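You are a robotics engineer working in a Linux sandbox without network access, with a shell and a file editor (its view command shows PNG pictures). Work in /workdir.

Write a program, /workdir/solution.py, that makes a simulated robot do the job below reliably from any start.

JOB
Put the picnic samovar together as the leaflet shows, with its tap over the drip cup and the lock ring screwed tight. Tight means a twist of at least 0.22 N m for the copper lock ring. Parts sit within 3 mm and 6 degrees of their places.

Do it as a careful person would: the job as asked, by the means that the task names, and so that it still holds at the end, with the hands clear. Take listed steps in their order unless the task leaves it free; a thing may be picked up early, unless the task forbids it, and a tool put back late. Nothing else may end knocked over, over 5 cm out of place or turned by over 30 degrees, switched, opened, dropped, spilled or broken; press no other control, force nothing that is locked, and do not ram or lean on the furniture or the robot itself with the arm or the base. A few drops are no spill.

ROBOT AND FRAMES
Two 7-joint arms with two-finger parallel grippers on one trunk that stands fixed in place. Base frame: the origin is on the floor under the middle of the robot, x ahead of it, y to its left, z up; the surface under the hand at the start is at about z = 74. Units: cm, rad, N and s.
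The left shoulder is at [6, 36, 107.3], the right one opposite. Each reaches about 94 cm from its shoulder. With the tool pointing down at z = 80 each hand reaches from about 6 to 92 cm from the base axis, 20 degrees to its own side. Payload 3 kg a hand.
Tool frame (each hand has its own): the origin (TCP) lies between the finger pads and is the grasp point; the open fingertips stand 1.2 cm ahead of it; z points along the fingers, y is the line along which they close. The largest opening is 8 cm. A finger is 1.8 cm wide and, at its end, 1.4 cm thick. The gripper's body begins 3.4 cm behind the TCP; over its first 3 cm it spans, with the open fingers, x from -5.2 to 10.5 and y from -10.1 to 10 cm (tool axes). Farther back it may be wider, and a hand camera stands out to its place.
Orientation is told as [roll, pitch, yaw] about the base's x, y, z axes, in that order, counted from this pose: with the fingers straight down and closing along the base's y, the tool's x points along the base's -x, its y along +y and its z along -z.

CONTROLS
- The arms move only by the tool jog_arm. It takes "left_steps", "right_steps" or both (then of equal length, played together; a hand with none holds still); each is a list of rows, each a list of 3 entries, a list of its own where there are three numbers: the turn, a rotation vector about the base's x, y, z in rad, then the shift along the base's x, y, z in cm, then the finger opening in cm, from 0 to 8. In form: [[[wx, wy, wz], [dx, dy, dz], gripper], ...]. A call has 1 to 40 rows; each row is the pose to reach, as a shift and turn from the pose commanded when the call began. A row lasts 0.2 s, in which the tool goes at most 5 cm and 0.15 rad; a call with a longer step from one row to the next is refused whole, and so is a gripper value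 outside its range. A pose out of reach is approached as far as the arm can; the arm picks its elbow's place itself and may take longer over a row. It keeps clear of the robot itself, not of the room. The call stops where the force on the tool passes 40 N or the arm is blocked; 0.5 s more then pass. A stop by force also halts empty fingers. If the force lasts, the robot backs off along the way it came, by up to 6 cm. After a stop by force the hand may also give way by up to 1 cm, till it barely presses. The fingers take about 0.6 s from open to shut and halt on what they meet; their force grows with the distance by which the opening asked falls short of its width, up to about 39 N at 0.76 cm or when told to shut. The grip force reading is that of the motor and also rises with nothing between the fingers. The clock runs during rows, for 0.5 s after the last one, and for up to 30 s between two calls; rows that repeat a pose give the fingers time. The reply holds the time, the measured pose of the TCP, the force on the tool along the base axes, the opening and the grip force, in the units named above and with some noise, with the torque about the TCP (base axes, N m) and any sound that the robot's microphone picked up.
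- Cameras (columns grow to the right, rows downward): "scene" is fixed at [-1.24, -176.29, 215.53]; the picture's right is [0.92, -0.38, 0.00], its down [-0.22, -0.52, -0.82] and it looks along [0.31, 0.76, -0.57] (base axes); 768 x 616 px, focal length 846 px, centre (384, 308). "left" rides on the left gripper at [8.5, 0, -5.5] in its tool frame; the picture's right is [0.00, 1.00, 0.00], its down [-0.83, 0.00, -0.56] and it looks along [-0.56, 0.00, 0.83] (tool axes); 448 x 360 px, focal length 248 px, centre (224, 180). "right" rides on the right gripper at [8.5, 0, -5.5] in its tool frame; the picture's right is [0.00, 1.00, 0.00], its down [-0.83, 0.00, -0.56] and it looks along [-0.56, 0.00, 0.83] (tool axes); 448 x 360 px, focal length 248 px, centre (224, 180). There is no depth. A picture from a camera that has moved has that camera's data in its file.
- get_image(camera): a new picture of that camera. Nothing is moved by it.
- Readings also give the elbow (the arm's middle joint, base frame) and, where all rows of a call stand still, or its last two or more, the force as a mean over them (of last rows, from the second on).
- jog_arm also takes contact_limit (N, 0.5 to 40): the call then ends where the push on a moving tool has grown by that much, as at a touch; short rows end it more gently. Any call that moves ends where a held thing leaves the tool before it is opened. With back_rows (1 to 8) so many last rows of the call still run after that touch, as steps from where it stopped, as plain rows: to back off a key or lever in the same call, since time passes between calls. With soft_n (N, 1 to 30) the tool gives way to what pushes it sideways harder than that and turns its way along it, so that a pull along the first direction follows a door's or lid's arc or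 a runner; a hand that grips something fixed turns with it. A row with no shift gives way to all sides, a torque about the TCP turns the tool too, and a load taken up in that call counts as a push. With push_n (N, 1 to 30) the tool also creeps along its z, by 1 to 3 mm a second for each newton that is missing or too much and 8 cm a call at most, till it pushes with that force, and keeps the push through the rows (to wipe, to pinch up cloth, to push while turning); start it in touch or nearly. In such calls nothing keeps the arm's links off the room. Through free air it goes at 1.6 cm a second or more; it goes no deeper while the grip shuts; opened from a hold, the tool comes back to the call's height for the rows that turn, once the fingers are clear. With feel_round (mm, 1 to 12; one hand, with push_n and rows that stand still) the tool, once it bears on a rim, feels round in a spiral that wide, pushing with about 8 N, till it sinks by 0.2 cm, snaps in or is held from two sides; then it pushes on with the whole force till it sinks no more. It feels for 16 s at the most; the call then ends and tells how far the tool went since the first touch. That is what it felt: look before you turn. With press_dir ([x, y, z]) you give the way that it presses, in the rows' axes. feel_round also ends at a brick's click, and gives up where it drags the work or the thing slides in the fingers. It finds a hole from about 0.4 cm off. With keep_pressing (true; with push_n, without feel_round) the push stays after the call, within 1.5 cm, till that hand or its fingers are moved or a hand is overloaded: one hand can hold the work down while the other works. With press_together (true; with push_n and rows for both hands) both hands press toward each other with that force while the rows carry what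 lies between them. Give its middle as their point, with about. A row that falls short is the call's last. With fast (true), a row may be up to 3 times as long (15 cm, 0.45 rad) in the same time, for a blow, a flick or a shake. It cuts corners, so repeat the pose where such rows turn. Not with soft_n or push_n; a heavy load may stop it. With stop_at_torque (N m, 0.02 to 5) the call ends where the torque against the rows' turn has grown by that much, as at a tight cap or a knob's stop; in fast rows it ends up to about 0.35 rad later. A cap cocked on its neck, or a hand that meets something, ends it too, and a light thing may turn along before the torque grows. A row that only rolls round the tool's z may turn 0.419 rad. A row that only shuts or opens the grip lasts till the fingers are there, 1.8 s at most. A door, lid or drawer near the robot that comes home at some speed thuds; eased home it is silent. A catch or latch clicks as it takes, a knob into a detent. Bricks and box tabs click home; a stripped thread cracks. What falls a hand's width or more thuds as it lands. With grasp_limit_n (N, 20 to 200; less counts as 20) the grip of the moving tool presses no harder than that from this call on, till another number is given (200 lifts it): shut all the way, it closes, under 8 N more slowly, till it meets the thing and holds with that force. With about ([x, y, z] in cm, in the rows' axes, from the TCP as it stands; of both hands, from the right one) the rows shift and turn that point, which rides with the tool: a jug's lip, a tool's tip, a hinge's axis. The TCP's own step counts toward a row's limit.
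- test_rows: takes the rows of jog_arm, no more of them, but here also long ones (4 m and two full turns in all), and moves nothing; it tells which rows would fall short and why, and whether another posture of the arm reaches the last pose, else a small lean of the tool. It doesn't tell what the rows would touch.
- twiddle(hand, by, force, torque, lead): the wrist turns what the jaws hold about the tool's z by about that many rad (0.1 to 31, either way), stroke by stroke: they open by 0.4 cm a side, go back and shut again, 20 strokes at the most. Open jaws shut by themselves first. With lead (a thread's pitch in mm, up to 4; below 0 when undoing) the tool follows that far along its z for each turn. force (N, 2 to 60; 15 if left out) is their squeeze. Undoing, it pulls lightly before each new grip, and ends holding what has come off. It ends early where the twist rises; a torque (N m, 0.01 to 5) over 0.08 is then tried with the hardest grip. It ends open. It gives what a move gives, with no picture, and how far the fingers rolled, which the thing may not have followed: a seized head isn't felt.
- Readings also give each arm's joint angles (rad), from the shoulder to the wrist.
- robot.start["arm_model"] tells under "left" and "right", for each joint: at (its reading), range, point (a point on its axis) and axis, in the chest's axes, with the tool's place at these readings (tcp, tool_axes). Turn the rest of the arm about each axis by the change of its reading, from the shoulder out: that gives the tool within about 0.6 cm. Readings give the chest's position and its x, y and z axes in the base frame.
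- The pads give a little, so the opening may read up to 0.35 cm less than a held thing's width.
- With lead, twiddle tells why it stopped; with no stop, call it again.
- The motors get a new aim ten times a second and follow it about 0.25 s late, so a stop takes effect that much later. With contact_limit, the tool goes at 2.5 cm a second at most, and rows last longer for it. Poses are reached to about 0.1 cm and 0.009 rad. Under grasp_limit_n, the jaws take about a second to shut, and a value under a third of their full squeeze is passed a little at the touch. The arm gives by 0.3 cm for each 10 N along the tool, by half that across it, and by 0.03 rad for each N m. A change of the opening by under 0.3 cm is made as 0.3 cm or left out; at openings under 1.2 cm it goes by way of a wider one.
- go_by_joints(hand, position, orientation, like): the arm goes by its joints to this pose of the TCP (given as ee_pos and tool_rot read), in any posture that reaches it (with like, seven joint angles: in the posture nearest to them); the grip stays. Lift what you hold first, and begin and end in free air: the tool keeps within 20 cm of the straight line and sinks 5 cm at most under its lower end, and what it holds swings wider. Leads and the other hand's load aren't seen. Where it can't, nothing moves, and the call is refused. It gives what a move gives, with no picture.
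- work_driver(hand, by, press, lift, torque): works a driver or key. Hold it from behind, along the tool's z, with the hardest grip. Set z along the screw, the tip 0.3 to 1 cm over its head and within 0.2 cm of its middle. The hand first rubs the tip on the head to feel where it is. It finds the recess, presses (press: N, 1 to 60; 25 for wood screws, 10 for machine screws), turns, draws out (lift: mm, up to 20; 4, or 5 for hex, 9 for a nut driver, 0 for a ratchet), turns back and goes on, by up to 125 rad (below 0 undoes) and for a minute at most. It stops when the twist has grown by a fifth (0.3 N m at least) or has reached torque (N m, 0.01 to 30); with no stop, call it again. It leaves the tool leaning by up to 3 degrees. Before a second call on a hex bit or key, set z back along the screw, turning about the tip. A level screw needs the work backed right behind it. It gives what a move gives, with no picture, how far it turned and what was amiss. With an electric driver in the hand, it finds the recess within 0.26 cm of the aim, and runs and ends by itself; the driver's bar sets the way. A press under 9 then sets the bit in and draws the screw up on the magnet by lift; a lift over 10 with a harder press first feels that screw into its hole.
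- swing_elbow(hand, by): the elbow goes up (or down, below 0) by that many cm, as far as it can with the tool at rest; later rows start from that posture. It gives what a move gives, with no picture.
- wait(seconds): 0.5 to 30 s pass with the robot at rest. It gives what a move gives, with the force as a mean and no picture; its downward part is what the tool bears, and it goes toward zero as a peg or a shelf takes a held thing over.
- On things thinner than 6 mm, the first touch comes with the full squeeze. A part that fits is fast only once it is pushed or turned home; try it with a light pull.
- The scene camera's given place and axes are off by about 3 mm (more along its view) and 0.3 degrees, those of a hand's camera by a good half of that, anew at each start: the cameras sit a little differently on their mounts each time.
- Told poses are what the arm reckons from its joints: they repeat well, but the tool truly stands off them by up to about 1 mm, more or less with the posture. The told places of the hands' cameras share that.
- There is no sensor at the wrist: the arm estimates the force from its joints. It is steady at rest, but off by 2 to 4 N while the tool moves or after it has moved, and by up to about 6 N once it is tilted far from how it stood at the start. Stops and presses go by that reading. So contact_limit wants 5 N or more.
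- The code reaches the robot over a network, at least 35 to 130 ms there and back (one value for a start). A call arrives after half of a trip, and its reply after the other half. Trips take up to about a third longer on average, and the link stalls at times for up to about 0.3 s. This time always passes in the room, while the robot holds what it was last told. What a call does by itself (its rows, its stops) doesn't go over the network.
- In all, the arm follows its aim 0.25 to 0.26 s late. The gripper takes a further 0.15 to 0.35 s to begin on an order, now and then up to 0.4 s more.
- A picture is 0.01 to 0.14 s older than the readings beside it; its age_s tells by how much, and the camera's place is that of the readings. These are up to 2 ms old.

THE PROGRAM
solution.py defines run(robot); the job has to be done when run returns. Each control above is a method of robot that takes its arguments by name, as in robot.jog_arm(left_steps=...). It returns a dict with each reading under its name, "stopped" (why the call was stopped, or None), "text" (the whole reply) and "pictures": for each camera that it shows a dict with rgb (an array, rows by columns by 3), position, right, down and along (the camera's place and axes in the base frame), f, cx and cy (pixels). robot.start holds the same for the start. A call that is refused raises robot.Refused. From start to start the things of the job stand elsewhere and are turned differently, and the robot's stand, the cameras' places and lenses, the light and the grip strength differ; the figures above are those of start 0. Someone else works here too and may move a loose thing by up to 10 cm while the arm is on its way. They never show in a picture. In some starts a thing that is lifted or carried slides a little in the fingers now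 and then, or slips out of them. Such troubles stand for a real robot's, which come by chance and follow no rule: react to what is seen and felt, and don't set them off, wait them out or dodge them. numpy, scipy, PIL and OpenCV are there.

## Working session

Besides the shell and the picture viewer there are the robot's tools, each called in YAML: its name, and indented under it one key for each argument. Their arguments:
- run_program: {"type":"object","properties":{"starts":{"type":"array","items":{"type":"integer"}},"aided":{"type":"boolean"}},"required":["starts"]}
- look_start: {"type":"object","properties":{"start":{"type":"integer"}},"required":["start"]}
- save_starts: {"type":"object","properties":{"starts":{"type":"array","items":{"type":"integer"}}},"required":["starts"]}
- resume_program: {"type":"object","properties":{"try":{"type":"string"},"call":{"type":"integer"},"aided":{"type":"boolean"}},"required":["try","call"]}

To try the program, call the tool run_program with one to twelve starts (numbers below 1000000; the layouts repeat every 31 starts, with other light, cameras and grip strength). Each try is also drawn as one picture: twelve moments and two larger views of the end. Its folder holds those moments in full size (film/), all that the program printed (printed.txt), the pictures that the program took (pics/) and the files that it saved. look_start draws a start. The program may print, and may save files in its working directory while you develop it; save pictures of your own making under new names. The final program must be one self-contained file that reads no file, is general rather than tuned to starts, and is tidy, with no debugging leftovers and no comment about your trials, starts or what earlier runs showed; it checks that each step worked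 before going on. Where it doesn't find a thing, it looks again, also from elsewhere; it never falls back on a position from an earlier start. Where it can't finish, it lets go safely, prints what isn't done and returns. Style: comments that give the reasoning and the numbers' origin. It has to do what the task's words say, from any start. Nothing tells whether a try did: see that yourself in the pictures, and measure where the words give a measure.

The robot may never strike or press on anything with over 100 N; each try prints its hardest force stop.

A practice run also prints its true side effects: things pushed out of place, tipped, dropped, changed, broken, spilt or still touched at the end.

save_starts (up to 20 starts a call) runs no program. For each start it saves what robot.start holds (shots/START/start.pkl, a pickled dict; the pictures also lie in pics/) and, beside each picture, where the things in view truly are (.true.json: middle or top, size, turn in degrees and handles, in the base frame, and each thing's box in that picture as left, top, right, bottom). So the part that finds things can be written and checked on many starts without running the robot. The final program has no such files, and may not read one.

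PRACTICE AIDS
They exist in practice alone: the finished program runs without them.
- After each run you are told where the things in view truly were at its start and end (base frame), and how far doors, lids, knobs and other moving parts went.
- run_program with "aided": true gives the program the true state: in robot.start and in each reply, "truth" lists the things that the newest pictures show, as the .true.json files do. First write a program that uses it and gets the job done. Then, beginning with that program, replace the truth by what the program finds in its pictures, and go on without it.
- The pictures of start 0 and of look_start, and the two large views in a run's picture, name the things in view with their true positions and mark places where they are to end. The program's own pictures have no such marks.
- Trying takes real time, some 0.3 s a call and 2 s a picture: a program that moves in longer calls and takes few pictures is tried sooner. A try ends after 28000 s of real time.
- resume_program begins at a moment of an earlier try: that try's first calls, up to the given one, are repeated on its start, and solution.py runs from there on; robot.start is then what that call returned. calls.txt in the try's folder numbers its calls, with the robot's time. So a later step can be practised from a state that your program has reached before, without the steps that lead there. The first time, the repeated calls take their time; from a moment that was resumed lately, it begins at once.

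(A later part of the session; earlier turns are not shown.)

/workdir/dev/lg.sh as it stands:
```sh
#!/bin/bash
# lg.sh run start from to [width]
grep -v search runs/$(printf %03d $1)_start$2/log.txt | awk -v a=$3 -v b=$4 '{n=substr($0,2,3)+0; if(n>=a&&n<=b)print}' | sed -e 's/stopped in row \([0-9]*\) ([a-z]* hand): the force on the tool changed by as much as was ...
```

run_program:
  starts: [1,2,5,6,7,8,9,10,11,12]
  aided: true

```text
start 1: the program ran to its end; ended at 491 s after 275 calls; force stops 0; side effects: none; picture: runs/016_start1/film.png
truly, at the start (base frame, cm): samovar foot middle [80.5, -6.1, 77.0], turned -109.0 degrees; ash drawer middle [64.3, -38.1, 75.6], turned -82.0 degrees; samovar tank middle [76.2, 23.5, 82.5], turned -89.0 degrees; iron grate middle [72.3, 10.9, 76.0], turned -89.0 degrees; samovar ring lid middle [84.0, -46.1, 75.9], turned -82.0 degrees; tap key middle [63.3, 10.8, 77.2], turned -89.0 degrees; brass drip cup middle [62.7, 17.8, 75.9], turned -89.0 degrees; samovar crown middle [74.3, -49.4, 76.1], turned -82.0 degrees; blue china cover middle [65.9, -50.0, 76.1], turned -82.0 degrees; blue china pot middle [76.9, -34.7, 77.5], turned -82.0 degrees; copper lock ring middle [62.3, 26.3, 75.2], turned -89.0 degrees; samovar tank tray middle [73.2, 19.4, 74.9], turned -89.0 degrees; china teapot tray middle [74.8, -41.3, 74.7], turned -82.0 degrees
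truly, at the end (base frame, cm): samovar foot middle [69.6, -2.1, 77.0], turned -102.0 degrees; ash drawer middle [73.3, -5.2, 75.4], turned -102.0 degrees; samovar tank middle [76.2, 23.5, 82.5], turned -89.0 degrees; iron grate middle [77.6, 5.2, 75.4], turned 86.0 degrees; samovar ring lid middle [84.0, -46.1, 75.9], turned -82.0 degrees; tap key middle [63.3, 10.8, 77.2], turned -89.0 degrees; brass drip cup middle [63.1, -0.8, 75.7], turned -100.0 degrees; samovar crown middle [74.3, -49.4, 76.1], turned -82.0 degrees; blue china cover middle [65.9, -50.0, 76.1], turned -82.0 degrees; blue china pot middle [76.9, -34.7, 77.5], turned -82.0 degrees; copper lock ring middle [62.3, 26.3, 75.2], turned -89.0 degrees; china teapot tray middle [74.8, -41.3, 74.7], turned -82.0 degrees
the grate slipped out of the fingers; trying again
the grate is nowhere to be seen; trying again
the grate is nowhere to be seen; trying again
the grate is nowhere to be seen; trying again
the grate is nowhere to be seen; trying again
the grate is nowhere to be seen; giving up
Not done: the grate is nowhere to be seen
calls 275 time 491.0 pictures 67

start 2: the program ran to its end; ended at 567 s after 306 calls; force stops 0; side effects: none; picture: runs/016_start2/film.png
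truly, at the start (base frame, cm): samovar foot middle [72.3, 0.2, 77.0], turned -91.0 degrees; ash drawer middle [65.6, -29.9, 75.6], turned -86.0 degrees; samovar tank middle [77.8, 32.0, 82.5], turned -82.0 degrees; iron grate middle [75.5, 19.0, 76.0], turned -82.0 degrees; samovar ring lid middle [84.8, -39.0, 75.9], turned -86.0 degrees; tap key middle [66.6, 17.7, 77.2], turned -82.0 degrees; brass drip cup middle [65.1, 24.6, 75.9], turned -82.0 degrees; samovar crown middle [75.0, -41.8, 76.1], turned -86.0 degrees; blue china cover middle [66.5, -41.9, 76.1], turned -86.0 degrees; blue china pot middle [78.4, -27.3, 77.5], turned -86.0 degrees; copper lock ring middle [63.6, 33.0, 75.2], turned -82.0 degrees; samovar tank tray middle [75.3, 27.6, 74.9], turned -82.0 degrees; china teapot tray middle [75.9, -33.7, 74.7], turned -86.0 degrees
truly, at the end (base frame, cm): samovar foot middle [70.7, 0.6, 77.0], turned -98.0 degrees; ash drawer middle [74.5, -2.1, 75.4], turned -98.0 degrees; samovar tank middle [72.2, 0.5, 87.1], turned -100.0 degrees; samovar ring lid middle [75.0, -0.1, 91.2], turned -57.0 degrees; tap key middle [66.7, 1.4, 84.4], turned -101.0 degrees; brass drip cup middle [64.1, 1.6, 75.7], turned -75.0 degrees; samovar crown middle [75.0, 0.0, 95.2], turned -81.0 degrees; blue china cover middle [74.9, 0.0, 102.6], turned -65.0 degrees; blue china pot middle [74.9, 0.3, 98.8], turned -84.0 degrees; copper lock ring middle [75.1, 0.0, 93.1], turned -114.0 degrees; samovar tank tray middle [75.3, 27.6, 74.9], turned -82.0 degrees
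the lid slipped out of the fingers; trying again
calls 306 time 566.5 pictures 79

start 5: the program ran to its end; ended at 482 s after 268 calls; force stops 0; side effects: none; picture: runs/016_start5/film.png
truly, at the start (base frame, cm): samovar foot middle [71.1, -1.8, 77.0], turned -97.0 degrees; ash drawer middle [64.2, -28.2, 75.6], turned -96.0 degrees; samovar tank middle [77.4, 31.0, 82.5], turned -93.0 degrees; iron grate middle [72.6, 18.8, 76.0], turned -93.0 degrees; samovar ring lid middle [81.5, -40.7, 75.9], turned -96.0 degrees; tap key middle [63.6, 19.3, 77.2], turned -93.0 degrees; brass drip cup middle [63.5, 26.3, 75.9], turned -93.0 degrees; samovar crown middle [71.3, -41.6, 76.1], turned -96.0 degrees; blue china cover middle [62.9, -40.2, 76.1], turned -96.0 degrees; blue china pot middle [77.3, -27.9, 77.5], turned -96.0 degrees; copper lock ring middle [63.7, 34.8, 75.2], turned -93.0 degrees; samovar tank tray middle [74.1, 27.2, 74.9], turned -93.0 degrees; china teapot tray middle [73.7, -33.8, 74.7], turned -96.0 degrees
truly, at the end (base frame, cm): samovar foot middle [71.1, -1.7, 77.0], turned -97.0 degrees; ash drawer middle [74.9, -4.4, 75.4], turned -97.0 degrees; samovar tank middle [77.4, 31.0, 82.5], turned -93.0 degrees; iron grate middle [75.4, -2.2, 80.0], turned -129.0 degrees; samovar ring lid middle [81.5, -40.7, 75.9], turned -96.0 degrees; tap key middle [63.6, 19.3, 77.2], turned -93.0 degrees; brass drip cup middle [64.5, -0.9, 75.7], turned -175.0 degrees; samovar crown middle [71.3, -41.6, 76.1], turned -96.0 degrees; blue china cover middle [62.9, -40.2, 76.1], turned -96.0 degrees; blue china pot middle [77.3, -27.9, 77.5], turned -96.0 degrees; copper lock ring middle [63.7, 34.8, 75.2], turned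 -93.0 degrees; china teapot tray middle [73.7, -33.8, 74.7], turned -96.0 degrees; samovar tank tray middle [74.1, 27.2, 74.9], turned -93.0 degrees
the grate is not to be seen in its seat; trying again
the grate is nowhere to be seen; trying again
the grate is nowhere to be seen; trying again
the grate is nowhere to be seen; trying again
the grate is nowhere to be seen; trying again
the grate is nowhere to be seen; giving up
Not done: the grate is nowhere to be seen
calls 268 time 481.9 pictures 66

start 6: the program ran to its end; ended at 523 s after 282 calls; force stops 0; side effects: none; picture: runs/016_start6/film.png
truly, at the start (base frame, cm): samovar foot middle [77.3, -12.2, 77.0], turned -74.0 degrees; ash drawer middle [69.5, -34.6, 75.6], turned -95.0 degrees; samovar tank middle [81.5, 28.2, 82.5], turned -88.0 degrees; iron grate middle [77.9, 15.5, 76.0], turned -88.0 degrees; samovar ring lid middle [87.1, -46.6, 75.9], turned -95.0 degrees; tap key middle [68.9, 15.1, 77.2], turned -88.0 degrees; brass drip cup middle [68.2, 22.1, 75.9], turned -88.0 degrees; samovar crown middle [76.9, -47.8, 76.1], turned -95.0 degrees; blue china cover middle [68.5, -46.6, 76.1], turned -95.0 degrees; blue china pot middle [82.6, -34.0, 77.5], turned -95.0 degrees; copper lock ring middle [67.5, 30.6, 75.2], turned -88.0 degrees; samovar tank tray middle [78.6, 24.0, 74.9], turned -88.0 degrees; china teapot tray middle [79.1, -39.9, 74.7], turned -95.0 degrees
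truly, at the end (base frame, cm): samovar foot middle [71.2, -2.8, 77.0], turned -81.0 degrees; ash drawer middle [75.6, -4.2, 75.4], turned -81.0 degrees; samovar tank middle [72.4, -2.4, 87.1], turned -84.0 degrees; samovar ring lid middle [75.3, -2.2, 91.2], turned -59.0 degrees; tap key middle [66.8, -3.0, 84.4], turned -84.0 degrees; brass drip cup middle [64.6, -3.9, 75.7], turned -94.0 degrees; samovar crown middle [75.2, -2.2, 95.2], turned -74.0 degrees; blue china cover middle [75.2, -2.2, 102.6], turned -58.0 degrees; blue china pot middle [75.1, -2.0, 98.8], turned -69.0 degrees; copper lock ring middle [75.3, -2.1, 93.1], turned -134.0 degrees
calls 282 time 522.5 pictures 73

start 7: the program ran to its end; ended at 597 s after 312 calls; force stops 0; side effects: none; picture: runs/016_start7/film.png
truly, at the start (base frame, cm): samovar foot middle [80.9, 8.4, 77.0], turned -86.0 degrees; ash drawer middle [67.5, -26.4, 75.6], turned -89.0 degrees; samovar tank middle [81.7, 36.0, 82.5], turned -95.0 degrees; iron grate middle [76.5, 24.0, 76.0], turned -95.0 degrees; samovar ring lid middle [86.1, -36.7, 75.9], turned -89.0 degrees; tap key middle [67.6, 24.8, 77.2], turned -95.0 degrees; brass drip cup middle [67.7, 31.8, 75.9], turned -95.0 degrees; samovar crown middle [76.1, -38.8, 76.1], turned -89.0 degrees; blue china cover middle [67.6, -38.4, 76.1], turned -89.0 degrees; blue china pot middle [80.4, -24.5, 77.5], turned -89.0 degrees; copper lock ring middle [68.2, 40.3, 75.2], turned -95.0 degrees; china teapot tray middle [77.5, -30.8, 74.7], turned -89.0 degrees; samovar tank tray middle [78.3, 32.3, 74.9], turned -95.0 degrees
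truly, at the end (base frame, cm): samovar foot middle [70.3, 4.4, 77.0], turned -93.0 degrees; ash drawer middle [74.3, 2.0, 75.4], turned -93.0 degrees; samovar tank middle [71.7, 4.3, 87.1], turned -93.0 degrees; samovar ring lid middle [74.6, 4.1, 91.2], turned -45.0 degrees; tap key middle [66.2, 4.6, 84.4], turned -94.0 degrees; brass drip cup middle [63.6, 4.7, 75.7], turned -71.0 degrees; samovar crown middle [74.6, 4.0, 95.2], turned -62.0 degrees; blue china cover middle [74.6, 3.9, 102.6], turned -60.0 degrees; blue china pot middle [74.6, 4.2, 98.8], turned -63.0 degrees; copper lock ring middle [74.6, 4.1, 93.1], turned -120.0 degrees; china teapot tray middle [77.5, -30.8, 74.7], turned -89.0 degrees
the cup slipped out of the fingers; trying again
Not done: the ring is not where it was
calls 312 time 596.4 pictures 80

start 8: the program ran to its end; ended at 545 s after 330 calls; force stops 0; side effects: none; picture: runs/016_start8/film.png
truly, at the start (base frame, cm): samovar foot middle [68.7, 3.7, 77.0], turned -77.0 degrees; ash drawer middle [66.7, -22.4, 75.6], turned -93.0 degrees; samovar tank middle [77.5, 42.3, 82.5], turned -95.0 degrees; iron grate middle [72.4, 30.2, 76.0], turned -95.0 degrees; samovar ring lid middle [84.6, -34.0, 75.9], turned -93.0 degrees; tap key middle [63.4, 30.9, 77.2], turned -95.0 degrees; brass drip cup middle [63.5, 37.9, 75.9], turned -95.0 degrees; samovar crown middle [74.5, -35.4, 76.1], turned -93.0 degrees; blue china cover middle [66.0, -34.4, 76.1], turned -93.0 degrees; blue china pot middle [79.8, -21.5, 77.5], turned -93.0 degrees; copper lock ring middle [63.9, 46.4, 75.2], turned -95.0 degrees; china teapot tray middle [76.4, -27.5, 74.7], turned -93.0 degrees
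truly, at the end (base frame, cm): samovar foot middle [68.5, 4.5, 77.0], turned -88.0 degrees; ash drawer middle [72.8, 2.5, 75.4], turned -88.0 degrees; samovar tank middle [70.0, 4.4, 87.1], turned -87.0 degrees; samovar ring lid middle [73.0, 4.7, 91.2], turned -45.0 degrees; tap key middle [64.4, 4.1, 84.4], turned -86.0 degrees; brass drip cup middle [61.8, 4.3, 75.7], turned -168.0 degrees; samovar crown middle [74.5, -35.4, 76.1], turned -93.0 degrees; blue china cover middle [66.0, -34.4, 76.1], turned -93.0 degrees; blue china pot middle [79.8, -21.5, 77.5], turned -93.0 degrees; copper lock ring middle [63.9, 46.4, 75.2], turned -95.0 degrees; samovar tank tray middle [74.1, 38.5, 74.9], turned -95.0 degrees; china teapot tray middle [76.4, -27.5, 74.7], turned -93.0 degrees
the key is not where it was; trying again
the key is not where it was; trying again
the key is not where it was; trying again
the key is not where it was; trying again
the key is not where it was; trying again
neither hand can take the ring where it lies; trying again
neither hand can take the ring where it lies; trying again
neither hand can take the ring where it lies; trying again
neither hand can take the ring where it lies; trying again
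neither hand can take the ring where it lies; trying again
neither hand can take the ring where it lies; giving up
Not done: neither hand can take the ring where it lies
calls 330 time 544.7 pictures 90

start 9: the program ran to its end; ended at 583 s after 319 calls; force stops 0; side effects: none; picture: runs/016_start9/film.png
truly, at the start (base frame, cm): samovar foot middle [74.4, 1.3, 77.0], turned -106.0 degrees; ash drawer middle [63.9, -30.5, 75.6], turned -95.0 degrees; samovar tank middle [76.9, 32.2, 82.5], turned -84.0 degrees; iron grate middle [74.1, 19.3, 76.0], turned -84.0 degrees; samovar ring lid middle [81.3, -42.8, 75.9], turned -95.0 degrees; tap key middle [65.1, 18.4, 77.2], turned -84.0 degrees; brass drip cup middle [63.9, 25.3, 75.9], turned -84.0 degrees; samovar crown middle [71.2, -43.8, 76.1], turned -95.0 degrees; blue china cover middle [62.8, -42.5, 76.1], turned -95.0 degrees; blue china pot middle [77.0, -30.1, 77.5], turned -95.0 degrees; copper lock ring middle [62.8, 33.8, 75.2], turned -84.0 degrees; samovar tank tray middle [74.2, 27.9, 74.9], turned -84.0 degrees
truly, at the end (base frame, cm): samovar foot middle [71.4, 1.4, 77.0], turned -106.0 degrees; ash drawer middle [74.8, -1.9, 75.4], turned -108.0 degrees; samovar tank middle [72.8, 0.9, 87.1], turned -106.0 degrees; samovar ring lid middle [75.6, 0.0, 91.2], turned -52.0 degrees; tap key middle [67.5, 2.5, 84.4], turned -99.0 degrees; brass drip cup middle [65.0, 3.1, 75.7], turned -85.0 degrees; samovar crown middle [75.7, 0.1, 95.2], turned -67.0 degrees; blue china cover middle [75.7, 0.1, 102.6], turned -67.0 degrees; blue china pot middle [75.6, 0.4, 98.8], turned -61.0 degrees; copper lock ring middle [75.6, 0.1, 93.1], turned -124.0 degrees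; samovar tank tray middle [74.2, 27.9, 74.9], turned -84.0 degrees; china teapot tray middle [73.4, -36.0, 74.7], turned -95.0 degrees
the fingers met something over the drawer; trying again
calls 319 time 583.0 pictures 82

start 10: the program ran to its end; ended at 705 s after 366 calls; force stops 0; side effects: none; picture: runs/016_start10/film.png
truly, at the start (base frame, cm): samovar foot middle [76.3, 1.7, 77.0], turned -60.0 degrees; ash drawer middle [69.1, -24.3, 75.6], turned -83.0 degrees; samovar tank middle [83.0, 36.0, 82.5], turned -97.0 degrees; iron grate middle [77.3, 24.1, 76.0], turned -97.0 degrees; samovar ring lid middle [88.7, -32.6, 75.9], turned -83.0 degrees; tap key middle [68.4, 25.3, 77.2], turned -97.0 degrees; brass drip cup middle [68.8, 32.3, 75.9], turned -97.0 degrees; samovar crown middle [79.0, -35.8, 76.1], turned -83.0 degrees; blue china cover middle [70.5, -36.3, 76.1], turned -83.0 degrees; blue china pot middle [81.8, -21.1, 77.5], turned -83.0 degrees; copper lock ring middle [69.6, 40.8, 75.2], turned -97.0 degrees; china teapot tray middle [79.6, -27.7, 74.7], turned -83.0 degrees; samovar tank tray middle [79.4, 32.4, 74.9], turned -97.0 degrees
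truly, at the end (base frame, cm): samovar foot middle [71.8, 2.1, 77.0], turned -90.0 degrees; ash drawer middle [75.9, 0.0, 75.4], turned -90.0 degrees; samovar tank middle [73.2, 2.1, 87.1], turned -91.0 degrees; samovar ring lid middle [76.1, 1.9, 91.2], turned -56.0 degrees; tap key middle [67.6, 2.1, 84.4], turned -92.0 degrees; brass drip cup middle [65.1, 2.2, 75.7], turned -169.0 degrees; samovar crown middle [76.0, 2.1, 95.2], turned -69.0 degrees; blue china cover middle [76.0, 2.2, 102.6], turned -52.0 degrees; blue china pot middle [76.0, 2.4, 98.8], turned -76.0 degrees; copper lock ring middle [76.1, 2.0, 93.1], turned -138.0 degrees
the foot slipped out of the fingers; trying again
the lock ring has not come down on the lid; trying again
calls 366 time 704.8 pictures 93

start 11: the program ran to its end; ended at 623 s after 337 calls; force stops 0; side effects: none; picture: runs/016_start11/film.png
truly, at the start (base frame, cm): samovar foot middle [69.6, -5.1, 77.0], turned -115.0 degrees; ash drawer middle [63.1, -27.9, 75.6], turned -86.0 degrees; samovar tank middle [77.7, 29.1, 82.5], turned -91.0 degrees; iron grate middle [73.3, 16.7, 76.0], turned -91.0 degrees; samovar ring lid middle [82.2, -37.2, 75.9], turned -86.0 degrees; tap key middle [64.3, 16.9, 77.2], turned -91.0 degrees; brass drip cup middle [64.0, 24.0, 75.9], turned -91.0 degrees; samovar crown middle [72.4, -39.9, 76.1], turned -86.0 degrees; blue china cover middle [63.9, -39.9, 76.1], turned -86.0 degrees; blue china pot middle [76.0, -25.4, 77.5], turned -86.0 degrees; copper lock ring middle [63.9, 32.5, 75.2], turned -91.0 degrees; china teapot tray middle [73.4, -31.8, 74.7], turned -86.0 degrees; samovar tank tray middle [74.5, 25.2, 74.9], turned -91.0 degrees
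truly, at the end (base frame, cm): samovar foot middle [69.7, 1.2, 77.0], turned -100.0 degrees; ash drawer middle [73.4, -1.8, 75.4], turned -101.0 degrees; samovar tank middle [71.2, 1.0, 87.1], turned -101.0 degrees; samovar ring lid middle [74.1, 0.4, 91.2], turned -55.0 degrees; tap key middle [65.7, 2.0, 84.4], turned -100.0 degrees; brass drip cup middle [63.1, 2.3, 75.7], turned -86.0 degrees; samovar crown middle [74.1, 0.5, 95.2], turned -67.0 degrees; blue china cover middle [74.0, 0.6, 102.6], turned -52.0 degrees; blue china pot middle [74.0, 0.7, 98.8], turned -71.0 degrees; copper lock ring middle [74.0, 0.4, 93.1], turned -126.0 degrees; china teapot tray middle [73.4, -31.8, 74.7], turned -86.0 degrees; samovar tank tray middle [74.5, 25.2, 74.9], turned -91.0 degrees
the tap has turned away from the cup; trying again
calls 337 time 622.8 pictures 84

start 12: the program ran to its end; ended at 531 s after 303 calls; force stops 0; side effects: none; picture: runs/016_start12/film.png
truly, at the start (base frame, cm): samovar foot middle [79.5, -6.9, 77.0], turned -103.0 degrees; ash drawer middle [65.8, -29.4, 75.6], turned -86.0 degrees; samovar tank middle [76.9, 27.4, 82.5], turned -94.0 degrees; iron grate middle [72.0, 15.2, 76.0], turned -94.0 degrees; samovar ring lid middle [85.1, -38.5, 75.9], turned -86.0 degrees; tap key middle [63.0, 15.7, 77.2], turned -94.0 degrees; brass drip cup middle [63.0, 22.7, 75.9], turned -94.0 degrees; samovar crown middle [75.2, -41.3, 76.1], turned -86.0 degrees; blue china cover middle [66.7, -41.4, 76.1], turned -86.0 degrees; blue china pot middle [78.7, -26.8, 77.5], turned -86.0 degrees; copper lock ring middle [63.2, 31.2, 75.2], turned -94.0 degrees; china teapot tray middle [76.1, -33.2, 74.7],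 turned -86.0 degrees; samovar tank tray middle [73.6, 23.6, 74.9], turned -94.0 degrees
truly, at the end (base frame, cm): samovar foot middle [71.1, 0.6, 77.0], turned -103.0 degrees; ash drawer middle [74.6, -2.5, 75.4], turned -103.0 degrees; samovar tank middle [76.9, 27.4, 82.5], turned -94.0 degrees; iron grate middle [75.1, -0.4, 80.0], turned -137.0 degrees; samovar ring lid middle [85.1, -38.5, 75.9], turned -86.0 degrees; tap key middle [63.0, 15.7, 77.2], turned -94.0 degrees; brass drip cup middle [64.6, 2.1, 75.7], turned 178.0 degrees; samovar crown middle [75.2, -41.3, 76.1], turned -86.0 degrees; blue china cover middle [66.7, -41.4, 76.1], turned -86.0 degrees; blue china pot middle [78.7, -26.8, 77.5], turned -86.0 degrees; copper lock ring middle [63.2, 31.2, 75.2], turned -94.0 degrees; china teapot tray middle [76.1, -33.2, 74.7], turned -86.0 degrees; samovar tank tray middle [73.6, 23.6, 74.9], turned -94.0 degrees
the foot slipped out of the fingers; trying again
the grate slipped out of the fingers; trying again
the grate is nowhere to be seen; trying again
the grate is nowhere to be seen; trying again
the grate is nowhere to be seen; trying again
the grate is nowhere to be seen; trying again
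the grate is nowhere to be seen; giving up
Not done: the grate is nowhere to be seen
calls 303 time 530.5 pictures 73
```

```bash
cd /workdir; for k in 1 2 7 10 12; do echo "== $k"; n=$(grep -m1 -n "slipped" runs/016_start$k/log.txt | cut -d: -f1); grep -B7 "MISHAP.*slipped" runs/016_start$k/log.txt | grep -v "search" | sed -e 's/  */ /g' | cut -c1-230; done; grep -h "left the tool" runs/016*/log.txt | cut -c1-330
```

```text
== 1
[ 85 153] fit grate [21] s0.1 sup 0.60 sh 0.94 n130 [72.37 10.9 74.71] h0.0 t0.0 d[-0.05 -0.02 0.11] ERR [0.07 0. 0.11] h-0.0 tt0
[ 85 153] watch grate:0.61/0.9
[ 86 155] jog_ r 3 [72.41, 11.01, 77.61] [0.0, -0.197, 0.789] F [0.6, -1.0, 2.0] w 1.1 45.2 
[ 87 156] jog_ r 3 [72.39, 11.01, 79.63] [0.0, -0.197, 0.789] F [0.4, 0.0, -1.8] w 1.1 44.8 
[ 87 156] PUT right 
[ 88 157] jog_ r 2 [72.39, 10.92, 82.0] [0.0, -0.197, 0.789] F [-0.5, -0.6, -1.5] w 1.1 44.8 
[ 89 159] jog_ r 7 [73.89, -1.51, 86.0] [0.007, -0.202, 0.368] F [-0.2, 0.6, 0.2] w 0.0 35.4 stopped in row 7 (right hand): the held thing left the tool; the commanded pose is now the measured one 
[ 89 159] MISHAP in put the grate slipped out of the fingers
== 2
[151 248] look 39 right
[151 248] fit lid [39] s0.1 sup 0.87 sh 0.94 n279 [ 84.8 -39.04 74.6 ] h0.0 t0.0 d[0.02 0. 0. ] ERR [ 0. -0.04 0. ] h-0.0 tt0
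[151 248] watch lid:0.87/0.9 crown:0.69/0.3
[152 250] jog_ r 3 [84.75, -39.09, 77.55] [-0.002, -0.098, 0.0] F [-0.7, 0.6, -1.0] w 4.93 35.3 
[153 251] jog_ r 3 [84.71, -39.08, 79.49] [-0.003, -0.096, -0.002] F [-0.1, -1.2, -0.6] w 4.93 34.7 
[153 251] PUT right 
[154 252] jog_ r 2 [84.77, -39.11, 83.19] [0.0, -0.092, -0.002] F [-0.3, -0.4, 0.6] w 2.7 0.1 stopped in row 2 (right hand): the held thing left the tool; the commanded pose is now the measured one 
[154 252] MISHAP in put the lid slipped out of the fingers
[154 252] PUT_BACK right
[155 253] jog_ r 1 [84.8, -38.98, 83.13] [-0.002, -0.101, 0.0] F [-0.2, 0.1, 1.3] w 0.0 24.7 
[155 253] MISHAP in put_back the lid slipped out of the fingers
== 7
[ 36 80] fit cup [9] s0.1 sup 0.94 sh 1.00 n239 [67.66 31.72 74.5 ] h-0.0 t0.0 d[-0. 0.02 -0.1 ] ERR [-0.04 -0.08 -0.1 ] h0.0 tt0
[ 36 80] watch ring:0.94/0.7 cup:0.94/1.0 key:0.85/0.7
[ 37 82] jog_ l 3 [67.67, 31.71, 76.88] [-0.003, 0.0, 1.049] F [0.6, 1.2, -0.6] w 5.59 36.6 
[ 38 84] jog_ l 3 [67.63, 31.7, 78.9] [-0.003, 0.0, 1.049] F [1.8, 0.8, -1.5] w 5.59 36.8 
[ 38 84] PUT left 
[ 39 85] jog_ l 2 [67.68, 31.7, 81.65] [-0.003, 0.002, 1.049] F [1.3, 2.1, -1.7] w 5.59 37.2 
[ 40 86] jog_ l 19 [66.87, 26.58, 84.57] [-0.004, -0.004, 0.735] F [0.4, 1.6, -1.7] w 0.0 8.3 stopped in row 4 (left hand): the held thing left the tool; the commanded pose is now the measured one 
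[ 40 86] MISHAP in put the cup slipped out of the fingers
== 10
[ 16 49] fit foot [4] s0.1 sup 0.74 sh 0.81 n767 [80.07 3.85 74.02] h30.6 t0.0 d[ 0.05 -0.01 0.02] ERR [0.15 0.06 0.02] h0.6 tt0
[ 17 51] jog_ l 6 {'contact_limit': 8} [80.08, 3.8, 79.9] [-0.004, -0.1, -0.513] F [0.8, 1.0, 0.3] w 7.99 0.1 
[ 18 51] look 5 left
[ 18 51] fit foot [5] s0.1 sup 0.69 sh 0.78 n767 [80.07 3.83 74.02] h30.6 t0.0 d[ 0. -0.02 0.02] ERR [0.15 0.04 0.02] h0.6 tt0
[ 18 51] watch foot:0.68/0.8
[ 19 53] jog_ l 3 [80.09, 3.83, 79.91] [-0.002, -0.1, -0.506] F [0.8, 0.6, 0.5] w 6.37 39.7 
[ 20 54] jog_ l 3 [80.06, 3.85, 81.84] [-0.004, -0.1, -0.506] F [1.5, 0.4, 0.4] w 5.25 0.0 stopped in row 3 (left hand): the held thing left the tool; the commanded pose is now the measured one 
[ 20 54] MISHAP in shift the foot slipped out of the fingers
[ 20 54] PUT_BACK left
[ 21 56] jog_ l 1 [80.06, 3.88, 82.42] [-0.004, -0.101, -0.506] F [1.7, 0.8, 0.0] w 0.0 27.3 
[ 21 56] MISHAP in put_back the foot slipped out of the fingers
== 12
[ 20 56] jog_ r 6 {'contact_limit': 8} [83.63, -7.81, 80.1] [-0.003, -0.3, 0.826] F [-1.8, -1.2, -0.6] w 7.99 0.1 
[ 21 56] look 5 right
[ 21 56] fit foot [5] s0.1 sup 0.66 sh 0.73 n733 [83.68 -7.78 73.97] h-12.6 t0.0 d[ 0.02 0.01 -0.03] ERR [ 0.1 0.06 -0.03] h0.4 tt0
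[ 21 56] watch foot:0.66/0.7
[ 22 59] jog_ r 3 [83.62, -7.8, 80.09] [-0.003, -0.3, 0.824] F [-1.7, -1.0, -0.6] w 6.36 25.5 
[ 23 60] jog_ r 3 [83.63, -7.87, 82.07] [-0.007, -0.3, 0.825] F [-2.1, -0.5, -14.3] w 6.36 25.6 
[ 24 62] jog_ r 13 [79.78, -4.56, 82.11] [-0.002, -0.302, 0.831] F [-1.4, -0.7, -2.5] w 0.0 19.3 stopped in row 6 (right hand): the held thing left the tool; the commanded pose is now the measured one 
[ 24 62] MISHAP in shift the foot slipped out of the fingers
--
[111 217] fit grate [27] s0.1 sup 0.60 sh 0.93 n128 [72.05 15.19 74.61] h-0.0 t0.0 d[0.01 0. 0.01] ERR [ 0.05 -0.01 0.01] h0.0 tt0
[111 217] watch key:0.91/0.2 grate:0.62/0.9
[112 219] jog_ l 3 [72.05, 15.15, 77.59] [0.003, -0.197, 0.26] F [-0.1, 1.4, 1.3] w 1.13 26.7 
[113 220] jog_ l 3 [72.11, 15.16, 79.57] [0.003, -0.195, 0.26] F [0.1, 0.0, 0.3] w 1.13 26.1 
[113 220] PUT left 
[114 221] jog_ l 2 [72.0, 15.13, 81.93] [0.003, -0.195, 0.26] F [1.5, -1.3, -0.4] w 1.13 26.2 
[115 223] jog_ l 9 [75.19, -0.3, 86.44] [0.0, -0.198, -0.485] F [2.1, -1.4, 0.6] w 0.0 20.3 stopped in row 9 (left hand): the held thing left the tool; the commanded pose is now the measured one 
[115 223] MISHAP in put the grate slipped out of the fingers
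[ 89   159]   jog_ r 7  [73.89, -1.51, 86.0] [0.007, -0.202, 0.368] F [-0.2, 0.6, 0.2] w 0.0 35.4 stopped in row 7 (right hand): the held thing left the tool; the commanded pose is now the measured one 
[ 20    54]   jog_ l 3  [80.06, 3.85, 81.84] [-0.004, -0.1, -0.506] F [1.5, 0.4, 0.4] w 5.25 0.0 stopped in row 3 (left hand): the held thing left the tool; the commanded pose is now the measured one 
[ 24    62]   jog_ r 13  [79.78, -4.56, 82.11] [-0.002, -0.302, 0.831] F [-1.4, -0.7, -2.5] w 0.0 19.3 stopped in row 6 (right hand): the held thing left the tool; the commanded pose is now the measured one 
[115   223]   jog_ l 9  [75.19, -0.3, 86.44] [0.0, -0.198, -0.485] F [2.1, -1.4, 0.6] w 0.0 20.3 stopped in row 9 (left hand): the held thing left the tool; the commanded pose is now the measured one 
[154   252]   jog_ r 2  [84.77, -39.11, 83.19] [0.0, -0.092, -0.002] F [-0.3, -0.4, 0.6] w 2.7 0.1 stopped in row 2 (right hand): the held thing left the tool; the commanded pose is now the measured one 
[ 40    86]   jog_ l 19  [66.87, 26.58, 84.57] [-0.004, -0.004, 0.735] F [0.4, 1.6, -1.7] w 0.0 8.3 stopped in row 4 (left hand): the held thing left the tool; the commanded pose is now the measured one 
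```

```bash
cd /workdir && grep "MISFIT" runs/016*/log.txt | sed -e 's/runs.016_start//' -e 's/.log.txt//' | awk '{printf "%s %s %s t%s a%s | ", substr($1,1,3), $(NF-5), $(NF-4), $(NF-2), $NF; if (NR%5==0) print ""}'; echo; grep -h "watch" runs/016*/log.txt | tr ' ' '\n' | grep ":" | awk -F'[:/]' '$2<0.45{print}' | sort | tr '\n' ' '
```

```text
1:[ cup 0.07 t0.0 a0.0 | 1:[ drawer 0.22 t0.4 a0.0 | 10: cup 0.06 t0.3 a0.0 | 10: drawer 0.12 t1.3 a1.0 | 10: grate 0.12 t0.4 a0.0 | 
10: tank 0.08 t0.6 a0.0 | 10: key 0.07 t0.2 a1.3 | 10: lid 0.11 t0.6 a0.0 | 10: ring 0.06 t0.2 a0.0 | 10: ring 0.32 t0.4 a0.0 | 
10: ring 0.06 t0.0 a0.0 | 10: tank 0.11 t0.5 a1.5 | 10: key 0.07 t0.4 a9.0 | 10: key 0.07 t0.3 a2.8 | 10: key 0.10 t0.2 a0.1 | 
10: crown 0.06 t0.4 a0.0 | 10: pot 0.09 t0.7 a0.1 | 10: cover 0.07 t0.6 a0.0 | 11: cup 0.10 t0.3 a0.0 | 11: drawer 0.10 t0.4 a0.9 | 
11: grate 0.16 t0.2 a0.0 | 11: tank 0.09 t0.3 a0.4 | 11: key 0.05 t0.3 a0.2 | 11: lid 0.09 t0.5 a0.0 | 11: ring 0.06 t0.2 a0.0 | 
11: ring 0.21 t0.1 a0.0 | 11: tank 0.05 t0.3 a4.0 | 11: ring 0.10 t0.4 a0.0 | 11: tank 0.06 t0.4 a0.7 | 11: key 0.07 t0.3 a10.1 | 
11: key 0.07 t0.3 a1.6 | 11: crown 0.09 t0.3 a0.0 | 11: pot 0.06 t0.3 a0.1 | 11: cover 0.09 t0.7 a0.0 | 12: cup 0.05 t0.2 a0.0 | 
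12: drawer 0.21 t1.2 a1.0 | 2:[ cup 0.10 t0.1 a0.0 | 2:[ drawer 0.15 t0.7 a0.0 | 2:[ grate 0.14 t0.5 a0.0 | 2:[ tank 0.12 t0.6 a0.4 | 
2:[ key 0.07 t0.2 a0.1 | 2:[ lid 0.03 t0.5 a0.0 | 2:[ ring 0.05 t0.3 a0.0 | 2:[ ring 0.10 t0.8 a0.0 | 2:[ tank 0.06 t0.5 a1.9 | 
2:[ key 0.08 t0.4 a1.6 | 2:[ crown 0.07 t0.6 a0.0 | 2:[ pot 0.11 t0.6 a0.2 | 2:[ cover 0.03 t0.2 a0.0 | 5:[ cup 0.08 t0.3 a0.0 | 
5:[ drawer 0.23 t0.9 a0.1 | 6:[ cup 0.04 t0.2 a0.0 | 6:[ drawer 0.10 t0.3 a0.7 | 6:[ grate 0.17 t0.5 a0.0 | 6:[ tank 0.05 t0.1 a0.4 | 
6:[ key 0.08 t0.4 a0.7 | 6:[ lid 0.09 t0.3 a0.0 | 6:[ ring 0.02 t0.1 a0.0 | 6:[ ring 0.25 t0.7 a0.0 | 6:[ tank 0.23 t0.4 a2.8 | 
6:[ key 0.02 t0.3 a0.2 | 6:[ crown 0.06 t0.1 a0.0 | 6:[ pot 0.06 t0.3 a0.2 | 6:[ cover 0.05 t0.3 a0.0 | 7:[ cup 0.08 t0.1 a0.0 | 
7:[ drawer 0.14 t0.0 a0.0 | 7:[ grate 0.12 t0.6 a0.0 | 7:[ tank 0.21 t0.9 a0.3 | 7:[ key 0.09 t0.5 a2.2 | 7:[ lid 0.10 t0.2 a0.0 | 
7:[ ring 0.16 t0.5 a0.0 | 7:[ ring 0.18 t0.7 a0.0 | 7:[ tank 0.24 t0.7 a0.5 | 7:[ key 0.06 t0.3 a1.3 | 7:[ crown 0.07 t0.2 a0.0 | 
7:[ pot 0.08 t0.1 a0.2 | 7:[ cover 0.08 t0.1 a0.0 | 8:[ cup 0.15 t0.0 a0.0 | 8:[ drawer 0.14 t0.5 a0.6 | 8:[ grate 0.08 t0.2 a0.0 | 
8:[ tank 0.17 t0.7 a0.2 | 8:[ key 0.08 t0.3 a0.8 | 8:[ lid 0.12 t0.7 a0.0 | 9:[ cup 0.08 t0.2 a0.0 | 9:[ drawer 0.16 t0.4 a1.1 | 
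9:[ grate 0.11 t0.7 a0.0 | 9:[ tank 0.14 t0.9 a0.4 | 9:[ key 0.06 t0.4 a2.2 | 9:[ lid 0.02 t0.5 a0.0 | 9:[ ring 0.08 t0.3 a0.0 | 
9:[ ring 0.20 t0.4 a0.0 | 9:[ tank 0.21 t1.0 a0.7 | 9:[ key 0.05 t0.4 a5.5 | 9:[ key 0.07 t0.3 a2.2 | 9:[ crown 0.06 t0.4 a0.0 | 
9:[ pot 0.10 t0.1 a0.6 | 9:[ cover 0.04 t0.5 a0.0 | 
cover:0.43/0.8 crown:0.44/0.8 drawer:0.44/0.4 foot:0.36/0.6 grate:0.40/0.7 key:0.41/0.8 pot:0.29/0.8 pot:0.40/0.8 pot:0.42/0.8 pot:0.43/0.3 pot:0.44/0.8 ring:0.19/0.6 ring:0.34/0.6 ring:0.37/0.6 ring:0.38/0.5 ring:0.40/0.6 tank:0.40/0.8 tank:0.43/0.6 
```

```bash
cd /workdir && grep -n "MISHAP" runs/016_start8/log.txt | head -3; grep "MISHAP" runs/016_start9/log.txt; grep "MISHAP" runs/016_start5/log.txt | head -2; grep -n "SQUARE" runs/016_start9/log.txt; dev/lg.sh 16 8 168 192 190
```

```text
270:[134   225] MISHAP in grasp the key is not where it was
308:[153   254] MISHAP in grasp the key is not where it was
346:[172   282] MISHAP in grasp the key is not where it was
[ 62   121] MISHAP in grasp the fingers met something over the drawer
[ 80   143] MISHAP in misfit the grate is not to be seen in its seat
[118   211] MISHAP in survey the grate is nowhere to be seen
455:[234   470] SQUARE_KEY
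[168 277] look 45 left
[168 277] fit key [45] s0.35 sup 0.72 sh 0.93 n89 [63.67 30.9 74.32] h175.8 t0.0 d[ 0.16 -0.01 0.32] ERR [ 0.27 0. -0.28] h-179.2 tt0
[168 277] GRASP key 
[169 280] jog_ l 10 {cl8} [63.65, 30.83, 81.4] [0.197, -0.438, -0.164] F [-1.5, 0.0, 1.1] w 4.46 0.1 
[170 280] look 46 left
[170 280] fit key [46] s0.1 sup 0.43 sh 0.91 n79 [63.83 30.91 74.31] h176.2 t0.0 d[0.15 0. 0.31] ERR [ 0.43 0.01 -0.29] h-178.8 tt0
[171 282] jog_ l 8 {cl8} [63.83, 31.02, 78.06] [0.201, -0.443, -0.15] F [-0.8, 0.0, 1.4] w 4.46 0.1 
[172 282] look 47 left
[172 282] fit key [47] s0.1 sup 0.26 sh 0.86 n62 [63.9 30.8 74.32] h176.2 t0.0 d[ 0.08 -0.11 0.32] ERR [ 0.5 -0.1 -0.28] h-178.8 tt0
[172 282] MISHAP in grasp the key is not where it was
[172 282] SURVEY key
[173 285] jog_ r 5 [59.92, -32.07, 104.01] [0.003, 0.0, 0.003] F [-0.6, -0.4, -0.8] w 7.99 0.1 
[174 286] jog_ r 2 [60.08, -31.97, 103.99] [-0.002, -0.001, -0.003] F [-1.1, -1.0, 0.3] w 7.99 0.1 
[175 286] look 48 right
[176 289] jog_ l 9 [63.8, 30.94, 102.42] [0.199, -0.443, -0.15] F [-1.3, -0.4, 0.7] w 4.46 0.1 
[177 291] jog_ l 5 [59.96, 29.96, 103.96] [0.002, -0.002, 0.002] F [0.7, 0.9, 1.2] w 7.99 0.1 
[178 292] jog_ l 2 [60.09, 30.11, 103.96] [0.003, -0.004, 0.002] F [0.4, 0.9, 1.2] w 7.99 0.0 
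[179 292] look 49 left
[180 294] jog_ r 5 [46.05, -39.91, 104.96] [-0.002, -0.001, -0.003] F [0.2, -0.4, 1.8] w 7.99 0.0 
[181 296] jog_ r 2 [45.93, -39.99, 104.96] [0.004, 0.002, 0.003] F [0.0, 1.2, 0.7] w 7.99 0.1 
[182 298] jog_ l 8 [60.01, 0.94, 104.0] [0.004, 0.003, -0.002] F [0.0, 1.6, 2.3] w 7.99 0.1 
[183 299] jog_ l 2 [59.97, 1.03, 104.05] [-0.007, 0.0, -0.003] F [-0.5, 1.5, 2.2] w 7.99 0.0 
[184 299] look 50 left
[184 299] fit tray [48, 49, 50] s0.4 sup 0.45 sh 1.00 n1961 [ 76.22 -27.46 74.26] h-3.3 t0.0 d[-0.01 0.02 -0.07] 
[184 299] fit tray [48, 49, 50] s0.4 sup 0.57 sh 1.00 n1713 [73.38 38.14 74.09] h175.2 t0.0 d[0.01 0. 0.01] 
[184 299] fit stack [48, 49, 50] s0.4 sup 0.51 sh 1.00 n3690 [72.77 4.63 74.04] h1.8 t0.0 d[-0.01 0.01 0.04] 
[184 299] fit lid [48, 49, 50] s0.2 sup 0.68 sh 1.00 n688 [ 84.54 -33.95 74.57] h0.0 t0.0 d[ 0.01 -0.02 -0.03] ERR [-0.06 0.05 -0.03] h0.0 tt0
[184 299] fit pot [48, 49, 50] s0.2 sup 0.46 sh 1.00 n906 [ 79.71 -21.71 74.52] h-3.1 t0.0 d[ 0.01 -0.03 -0.08] ERR [-0.08 -0.01 -0.08] h-0.1 tt0
[184 299] fit ring [48, 49, 50] s0.2 sup 0.99 sh 0.68 n123 [64.02 46.73 74.05] h-0.0 t0.0 d[-0.01 0.03 0.05] ERR [ 0.12 0.33 -0.55] h0.0 tt0
[184 299] fit cover [48, 49, 50] s0.2 sup 0.61 sh 1.00 n120 [ 65.9 -34.42 74.63] h-0.0 t0.0 d[-0.02 -0.01 0.03] ERR [-0.1 -0.02 0.03] h0.0 tt0
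[184 299] fit crown [48, 49, 50] s0.2 sup 0.56 sh 1.00 n444 [ 74.46 -35.39 74.56] h0.0 t0.0 d[ 0.01 -0.01 -0.04] ERR [-0.04 0.01 -0.04] h0.0 tt0
[184 299] fit key [48, 49, 50] s0.2 sup 0.46 sh 0.89 n114 [63.53 30.94 73.98] h174.9 t0.0 d[-0.3 0.03 -0.02] ERR [ 0.13 0.04 -0.62] h179.9 tt0
[184 299] PLAN key cost 4.7 left grasp [-0.18 -0.44 0.2 ] spin -3.14 {}
[185 306] jog_ l 8 [63.51, 31.01, 94.99] [0.199, -0.435, -0.173] F [0.3, -0.4, 0.4] w 4.46 0.0 
[186 308] jog_ l 6 [63.55, 30.89, 85.68] [0.195, -0.447, -0.171] F [-0.6, 0.3, 1.1] w 4.46 0.0 
[187 308] look 51 left
[187 308] fit key [51] s0.35 sup 0.72 sh 0.93 n89 [63.69 30.92 74.32] h176.4 t0.0 d[ 0.17 -0.02 0.32] ERR [ 0.29 0.02 -0.28] h-178.6 tt0
[187 308] GRASP key 
[188 310] jog_ l 10 {cl8} [63.68, 30.9, 81.41] [0.206, -0.442, -0.157] F [-1.0, -0.8, 1.4] w 4.46 0.1 
[189 310] look 52 left
[189 310] fit key [52] s0.1 sup 0.44 sh 0.91 n79 [63.83 30.9 74.33] h176.9 t0.0 d[ 0.14 -0.02 0.33] ERR [ 0.43 -0. -0.27] h-178.1 tt0
[190 313] jog_ l 8 {cl8} [63.88, 30.88, 78.08] [0.195, -0.445, -0.134] F [-1.3, -1.0, 1.9] w 4.46 0.0 
[191 313] look 53 left
[191 313] fit key [53] s0.1 sup 0.22 sh 0.86 n62 [63.92 30.79 74.31] h176.9 t0.0 d[ 0.08 -0.1 0.31] ERR [ 0.52 -0.11 -0.29] h-178.1 tt0
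[191 313] MISHAP in grasp the key is not where it was
[191 313] SURVEY key
[192 314] jog_ r 5 [60.0, -32.03, 104.06] [-0.007, 0.005, 0.002] F [-1.2, -1.2, 0.5] w 7.99 0.1 
```

```bash
cd /workdir && sed -n 1,75p runs/016_start8/log.txt | grep -v jog_ | sed -e 's/  */ /g' | cut -c1-150
```

```text
[ 0 0] SURVEY foot
[ 3 3] look 0 right
[ 6 7] look 1 left
[ 11 14] look 2 left
[ 11 14] search ? 0 0.55 [ 75.86 -27.67 73.82] h-3.1 t0.0
[ 11 14] fit tray [0, 1, 2] s0.4 sup 0.48 sh 1.00 n2011 [ 75.83 -27.69 73.88] h-3.0 t0.0 d[-0.03 -0.02 0.05] 
[ 11 14] search ? 1 0.40 [74.19 38.39 73.8 ] h176.6 t0.0
[ 11 14] search ? 2 0.56 [ 76.25 -27.75 74.11] h176.9 t0.0
[ 11 14] search foot 1 0.65 [72.93 4.49 73.83] h14.0 t0.0
[ 11 14] fit foot [0, 1, 2] s0.2 sup 0.62 sh 1.00 n2428 [72.82 4.66 73.96] h12.6 t0.0 d[-0.11 0.18 0.14] ERR [ 0.05 0.02 -0.04] h-0.4 tt0
[ 11 14] search foot 2 0.80 [72.87 4.64 73.86] h12.5 t0.0
[ 11 14] fit foot [0, 1, 2] s0.2 sup 0.63 sh 1.00 n2424 [72.82 4.65 73.99] h12.5 t0.0 d[-0.05 0.01 0.13] ERR [ 0.05 0.01 -0.01] h-0.5 tt0
[ 11 14] search tank 1 0.52 [80.77 42.22 74.2 ] h-5.5 t0.0
[ 11 14] fit tank [0, 1, 2] s0.2 sup 0.48 sh 0.85 n817 [80.61 42.18 74.37] h-5.4 t0.0 d[-0.16 -0.05 0.16] ERR [ 0.25 0.13 -0.23] h-0.4 tt0
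[ 11 14] search lid 0 0.76 [ 84.67 -33.96 74.51] h0.0 t0.0
[ 11 14] fit lid [0, 1, 2] s0.2 sup 0.69 sh 1.00 n702 [ 84.57 -33.97 74.56] h0.0 t0.0 d[-0.1 -0.01 0.05] ERR [-0.03 0.03 -0.04] h0.0 tt0
[ 11 14] search lid 2 0.61 [ 84.49 -33.93 74.56] h-0.0 t0.0
[ 11 14] fit lid [0, 1, 2] s0.2 sup 0.69 sh 1.00 n702 [ 84.55 -33.96 74.57] h0.0 t0.0 d[ 0.07 -0.03 0.01] ERR [-0.05 0.04 -0.03] h0.0 tt0
[ 11 14] search pot 0 0.50 [ 79.73 -21.67 74.53] h-3.4 t0.0
[ 11 14] fit pot [0, 1, 2] s0.2 sup 0.47 sh 1.00 n907 [ 79.72 -21.7 74.51] h-3.0 t0.0 d[-0.02 -0.03 -0.02] ERR [-0.07 -0. -0.09] h-0.0 tt0
[ 11 14] search pot 2 0.46 [ 79.59 -21.63 74.59] h-2.6 t0.0
[ 11 14] fit pot [0, 1, 2] s0.2 sup 0.47 sh 1.00 n906 [ 79.69 -21.7 74.54] h-2.9 t0.0 d[ 0.1 -0.07 -0.04] ERR [-0.1 -0. -0.06] h0.1 tt0
[ 11 14] search cup 0 0.42 [ 75.41 -35.53 74.63] h0.0 t0.0
[ 11 14] search cup 1 0.59 [63.64 38.1 74.07] h0.0 t0.0
[ 11 14] fit cup [0, 1, 2] s0.2 sup 0.61 sh 1.00 n264 [63.62 38.09 74.13] h0.0 t0.0 d[-0.02 -0.01 0.06] ERR [ 0.12 0.19 -0.47] h0.0 tt0
[ 11 14] search drawer 0 0.58 [ 66.54 -24.3 74.65] h-3.3 t0.0
[ 11 14] fit drawer [0, 1, 2] s0.2 sup 0.59 sh 1.00 n855 [ 66.54 -24.28 74.61] h-3.2 t0.0 d[-0. 0.01 -0.04] ERR [-0.07 -0.02 0.01] h-0.2 tt0
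[ 11 14] search drawer 2 0.61 [ 66.51 -24.25 74.64] h-2.9 t0.0
[ 11 14] fit drawer [0, 1, 2] s0.2 sup 0.60 sh 1.00 n855 [ 66.53 -24.28 74.62] h-3.2 t0.0 d[ 0.03 -0.03 -0.03] ERR [-0.07 -0.01 0.02] h-0.2 tt0
[ 11 14] search grate 0 0.30 [ 74.69 -35.46 74.6 ] h0.0 t0.0
[ 11 14] search grate 1 0.81 [72.64 30.18 74.03] h-0.0 t0.0
[ 11 14] fit grate [0, 1, 2] s0.2 sup 0.64 sh 1.00 n299 [72.42 30.24 74.35] h-0.0 t0.0 d[-0.22 0.06 0.32] ERR [ 0.02 0.04 -0.25] h0.0 tt0
[ 11 14] search grate 2 0.64 [72.69 30.71 73.97] h-0.0 t0.0
[ 11 14] fit grate [0, 1, 2] s0.2 sup 0.64 sh 1.00 n299 [72.44 30.26 74.31] h0.0 t0.0 d[-0.24 -0.44 0.34] ERR [ 0.04 0.06 -0.29] h0.0 tt0
[ 11 14] search ? 1 0.64 [63.57 30.96 74.01] h174.0 t0.0
[ 11 14] fit key [0, 1, 2] s0.2 sup 0.42 sh 1.00 n224 [63.55 30.97 74.05] h174.7 t0.0 d[-0.02 0.01 0.04] ERR [ 0.15 0.07 -0.55] h179.7 tt0
[ 11 14] search ? 2 0.59 [63.56 31.51 73.99] h-112.5 t0.0
[ 11 14] fit key [0, 1, 2] s0.2 sup 0.37 sh 1.00 n193 [63.54 31.43 74.06] h-111.3 t0.0 d[-0.02 -0.09 0.07] ERR [ 0.14 0.53 -0.54] h-106.3 tt0
[ 11 14] search ring 0 0.37 [ 75.41 -35.55 74.63] h0.0 t0.0
[ 11 14] search ring 1 0.81 [64.08 46.75 74.05] h-0.0 t0.0
[ 11 14] fit ring [0, 1, 2] s0.2 sup 0.89 sh 1.00 n182 [64.06 46.73 74.1 ] h-0.0 t0.0 d[-0.02 -0.02 0.05] ERR [ 0.16 0.33 -0.5 ] h0.0 tt0
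[ 11 14] search crown 0 0.59 [ 74.46 -35.39 74.6 ] h0.0 t0.0
[ 11 14] fit crown [0, 1, 2] s0.2 sup 0.56 sh 1.00 n445 [ 74.46 -35.4 74.56] h0.0 t0.0 d[ 0. -0. -0.04] ERR [-0.04 0. -0.04] h0.0 tt0
[ 11 14] search crown 1 0.40 [63.74 38.21 73.91] h0.0 t0.0
[ 11 14] search crown 2 0.42 [ 74.27 -35.2 74.67] h0.0 t0.0
[ 11 14] fit crown [0, 1, 2] s0.2 sup 0.55 sh 1.00 n445 [ 74.44 -35.38 74.59] h-0.0 t0.0 d[ 0.17 -0.18 -0.08] ERR [-0.06 0.02 -0.01] h0.0 tt0
[ 11 14] search cover 0 0.71 [ 65.93 -34.43 74.61] h0.0 t0.0
[ 11 14] fit cover [0, 1, 2] s0.2 sup 0.71 sh 1.00 n120 [ 65.93 -34.42 74.62] h-0.0 t0.0 d[0. 0.01 0.01] ERR [-0.07 -0.02 0.02] h0.0 tt0
[ 11 14] search cover 1 0.36 [71.94 30.2 74.01] h-0.0 t0.0
[ 11 14] search cover 2 0.38 [72.1 30.03 73.93] h0.0 t0.0
[ 14 47] look 3 right
[ 14 47] search ? 3 0.66 [ 75.71 -27.55 74.28] h-3.1 t0.0
[ 17 53] look 4 left
[ 17 53] search ? 4 0.51 [73.41 38.78 74.09] h-4.8 t0.0
[ 17 53] fit tray [0, 1, 2, 3, 4] s0.4 sup 0.42 sh 1.00 n2797 [73.4 38.24 74.02] h-4.8 t0.0 d[-0.01 -0.54 -0.07] 
[ 17 53] SITE [72.82 4.65 74. ] h-1.2 t0.0
[ 17 53] SHIFT foot 
[ 17 53] PLAN foot cost 0.3 left grasp [-0.83 -0. -0. ] spin 0.00 {}
[ 22 69] look 5 left
```

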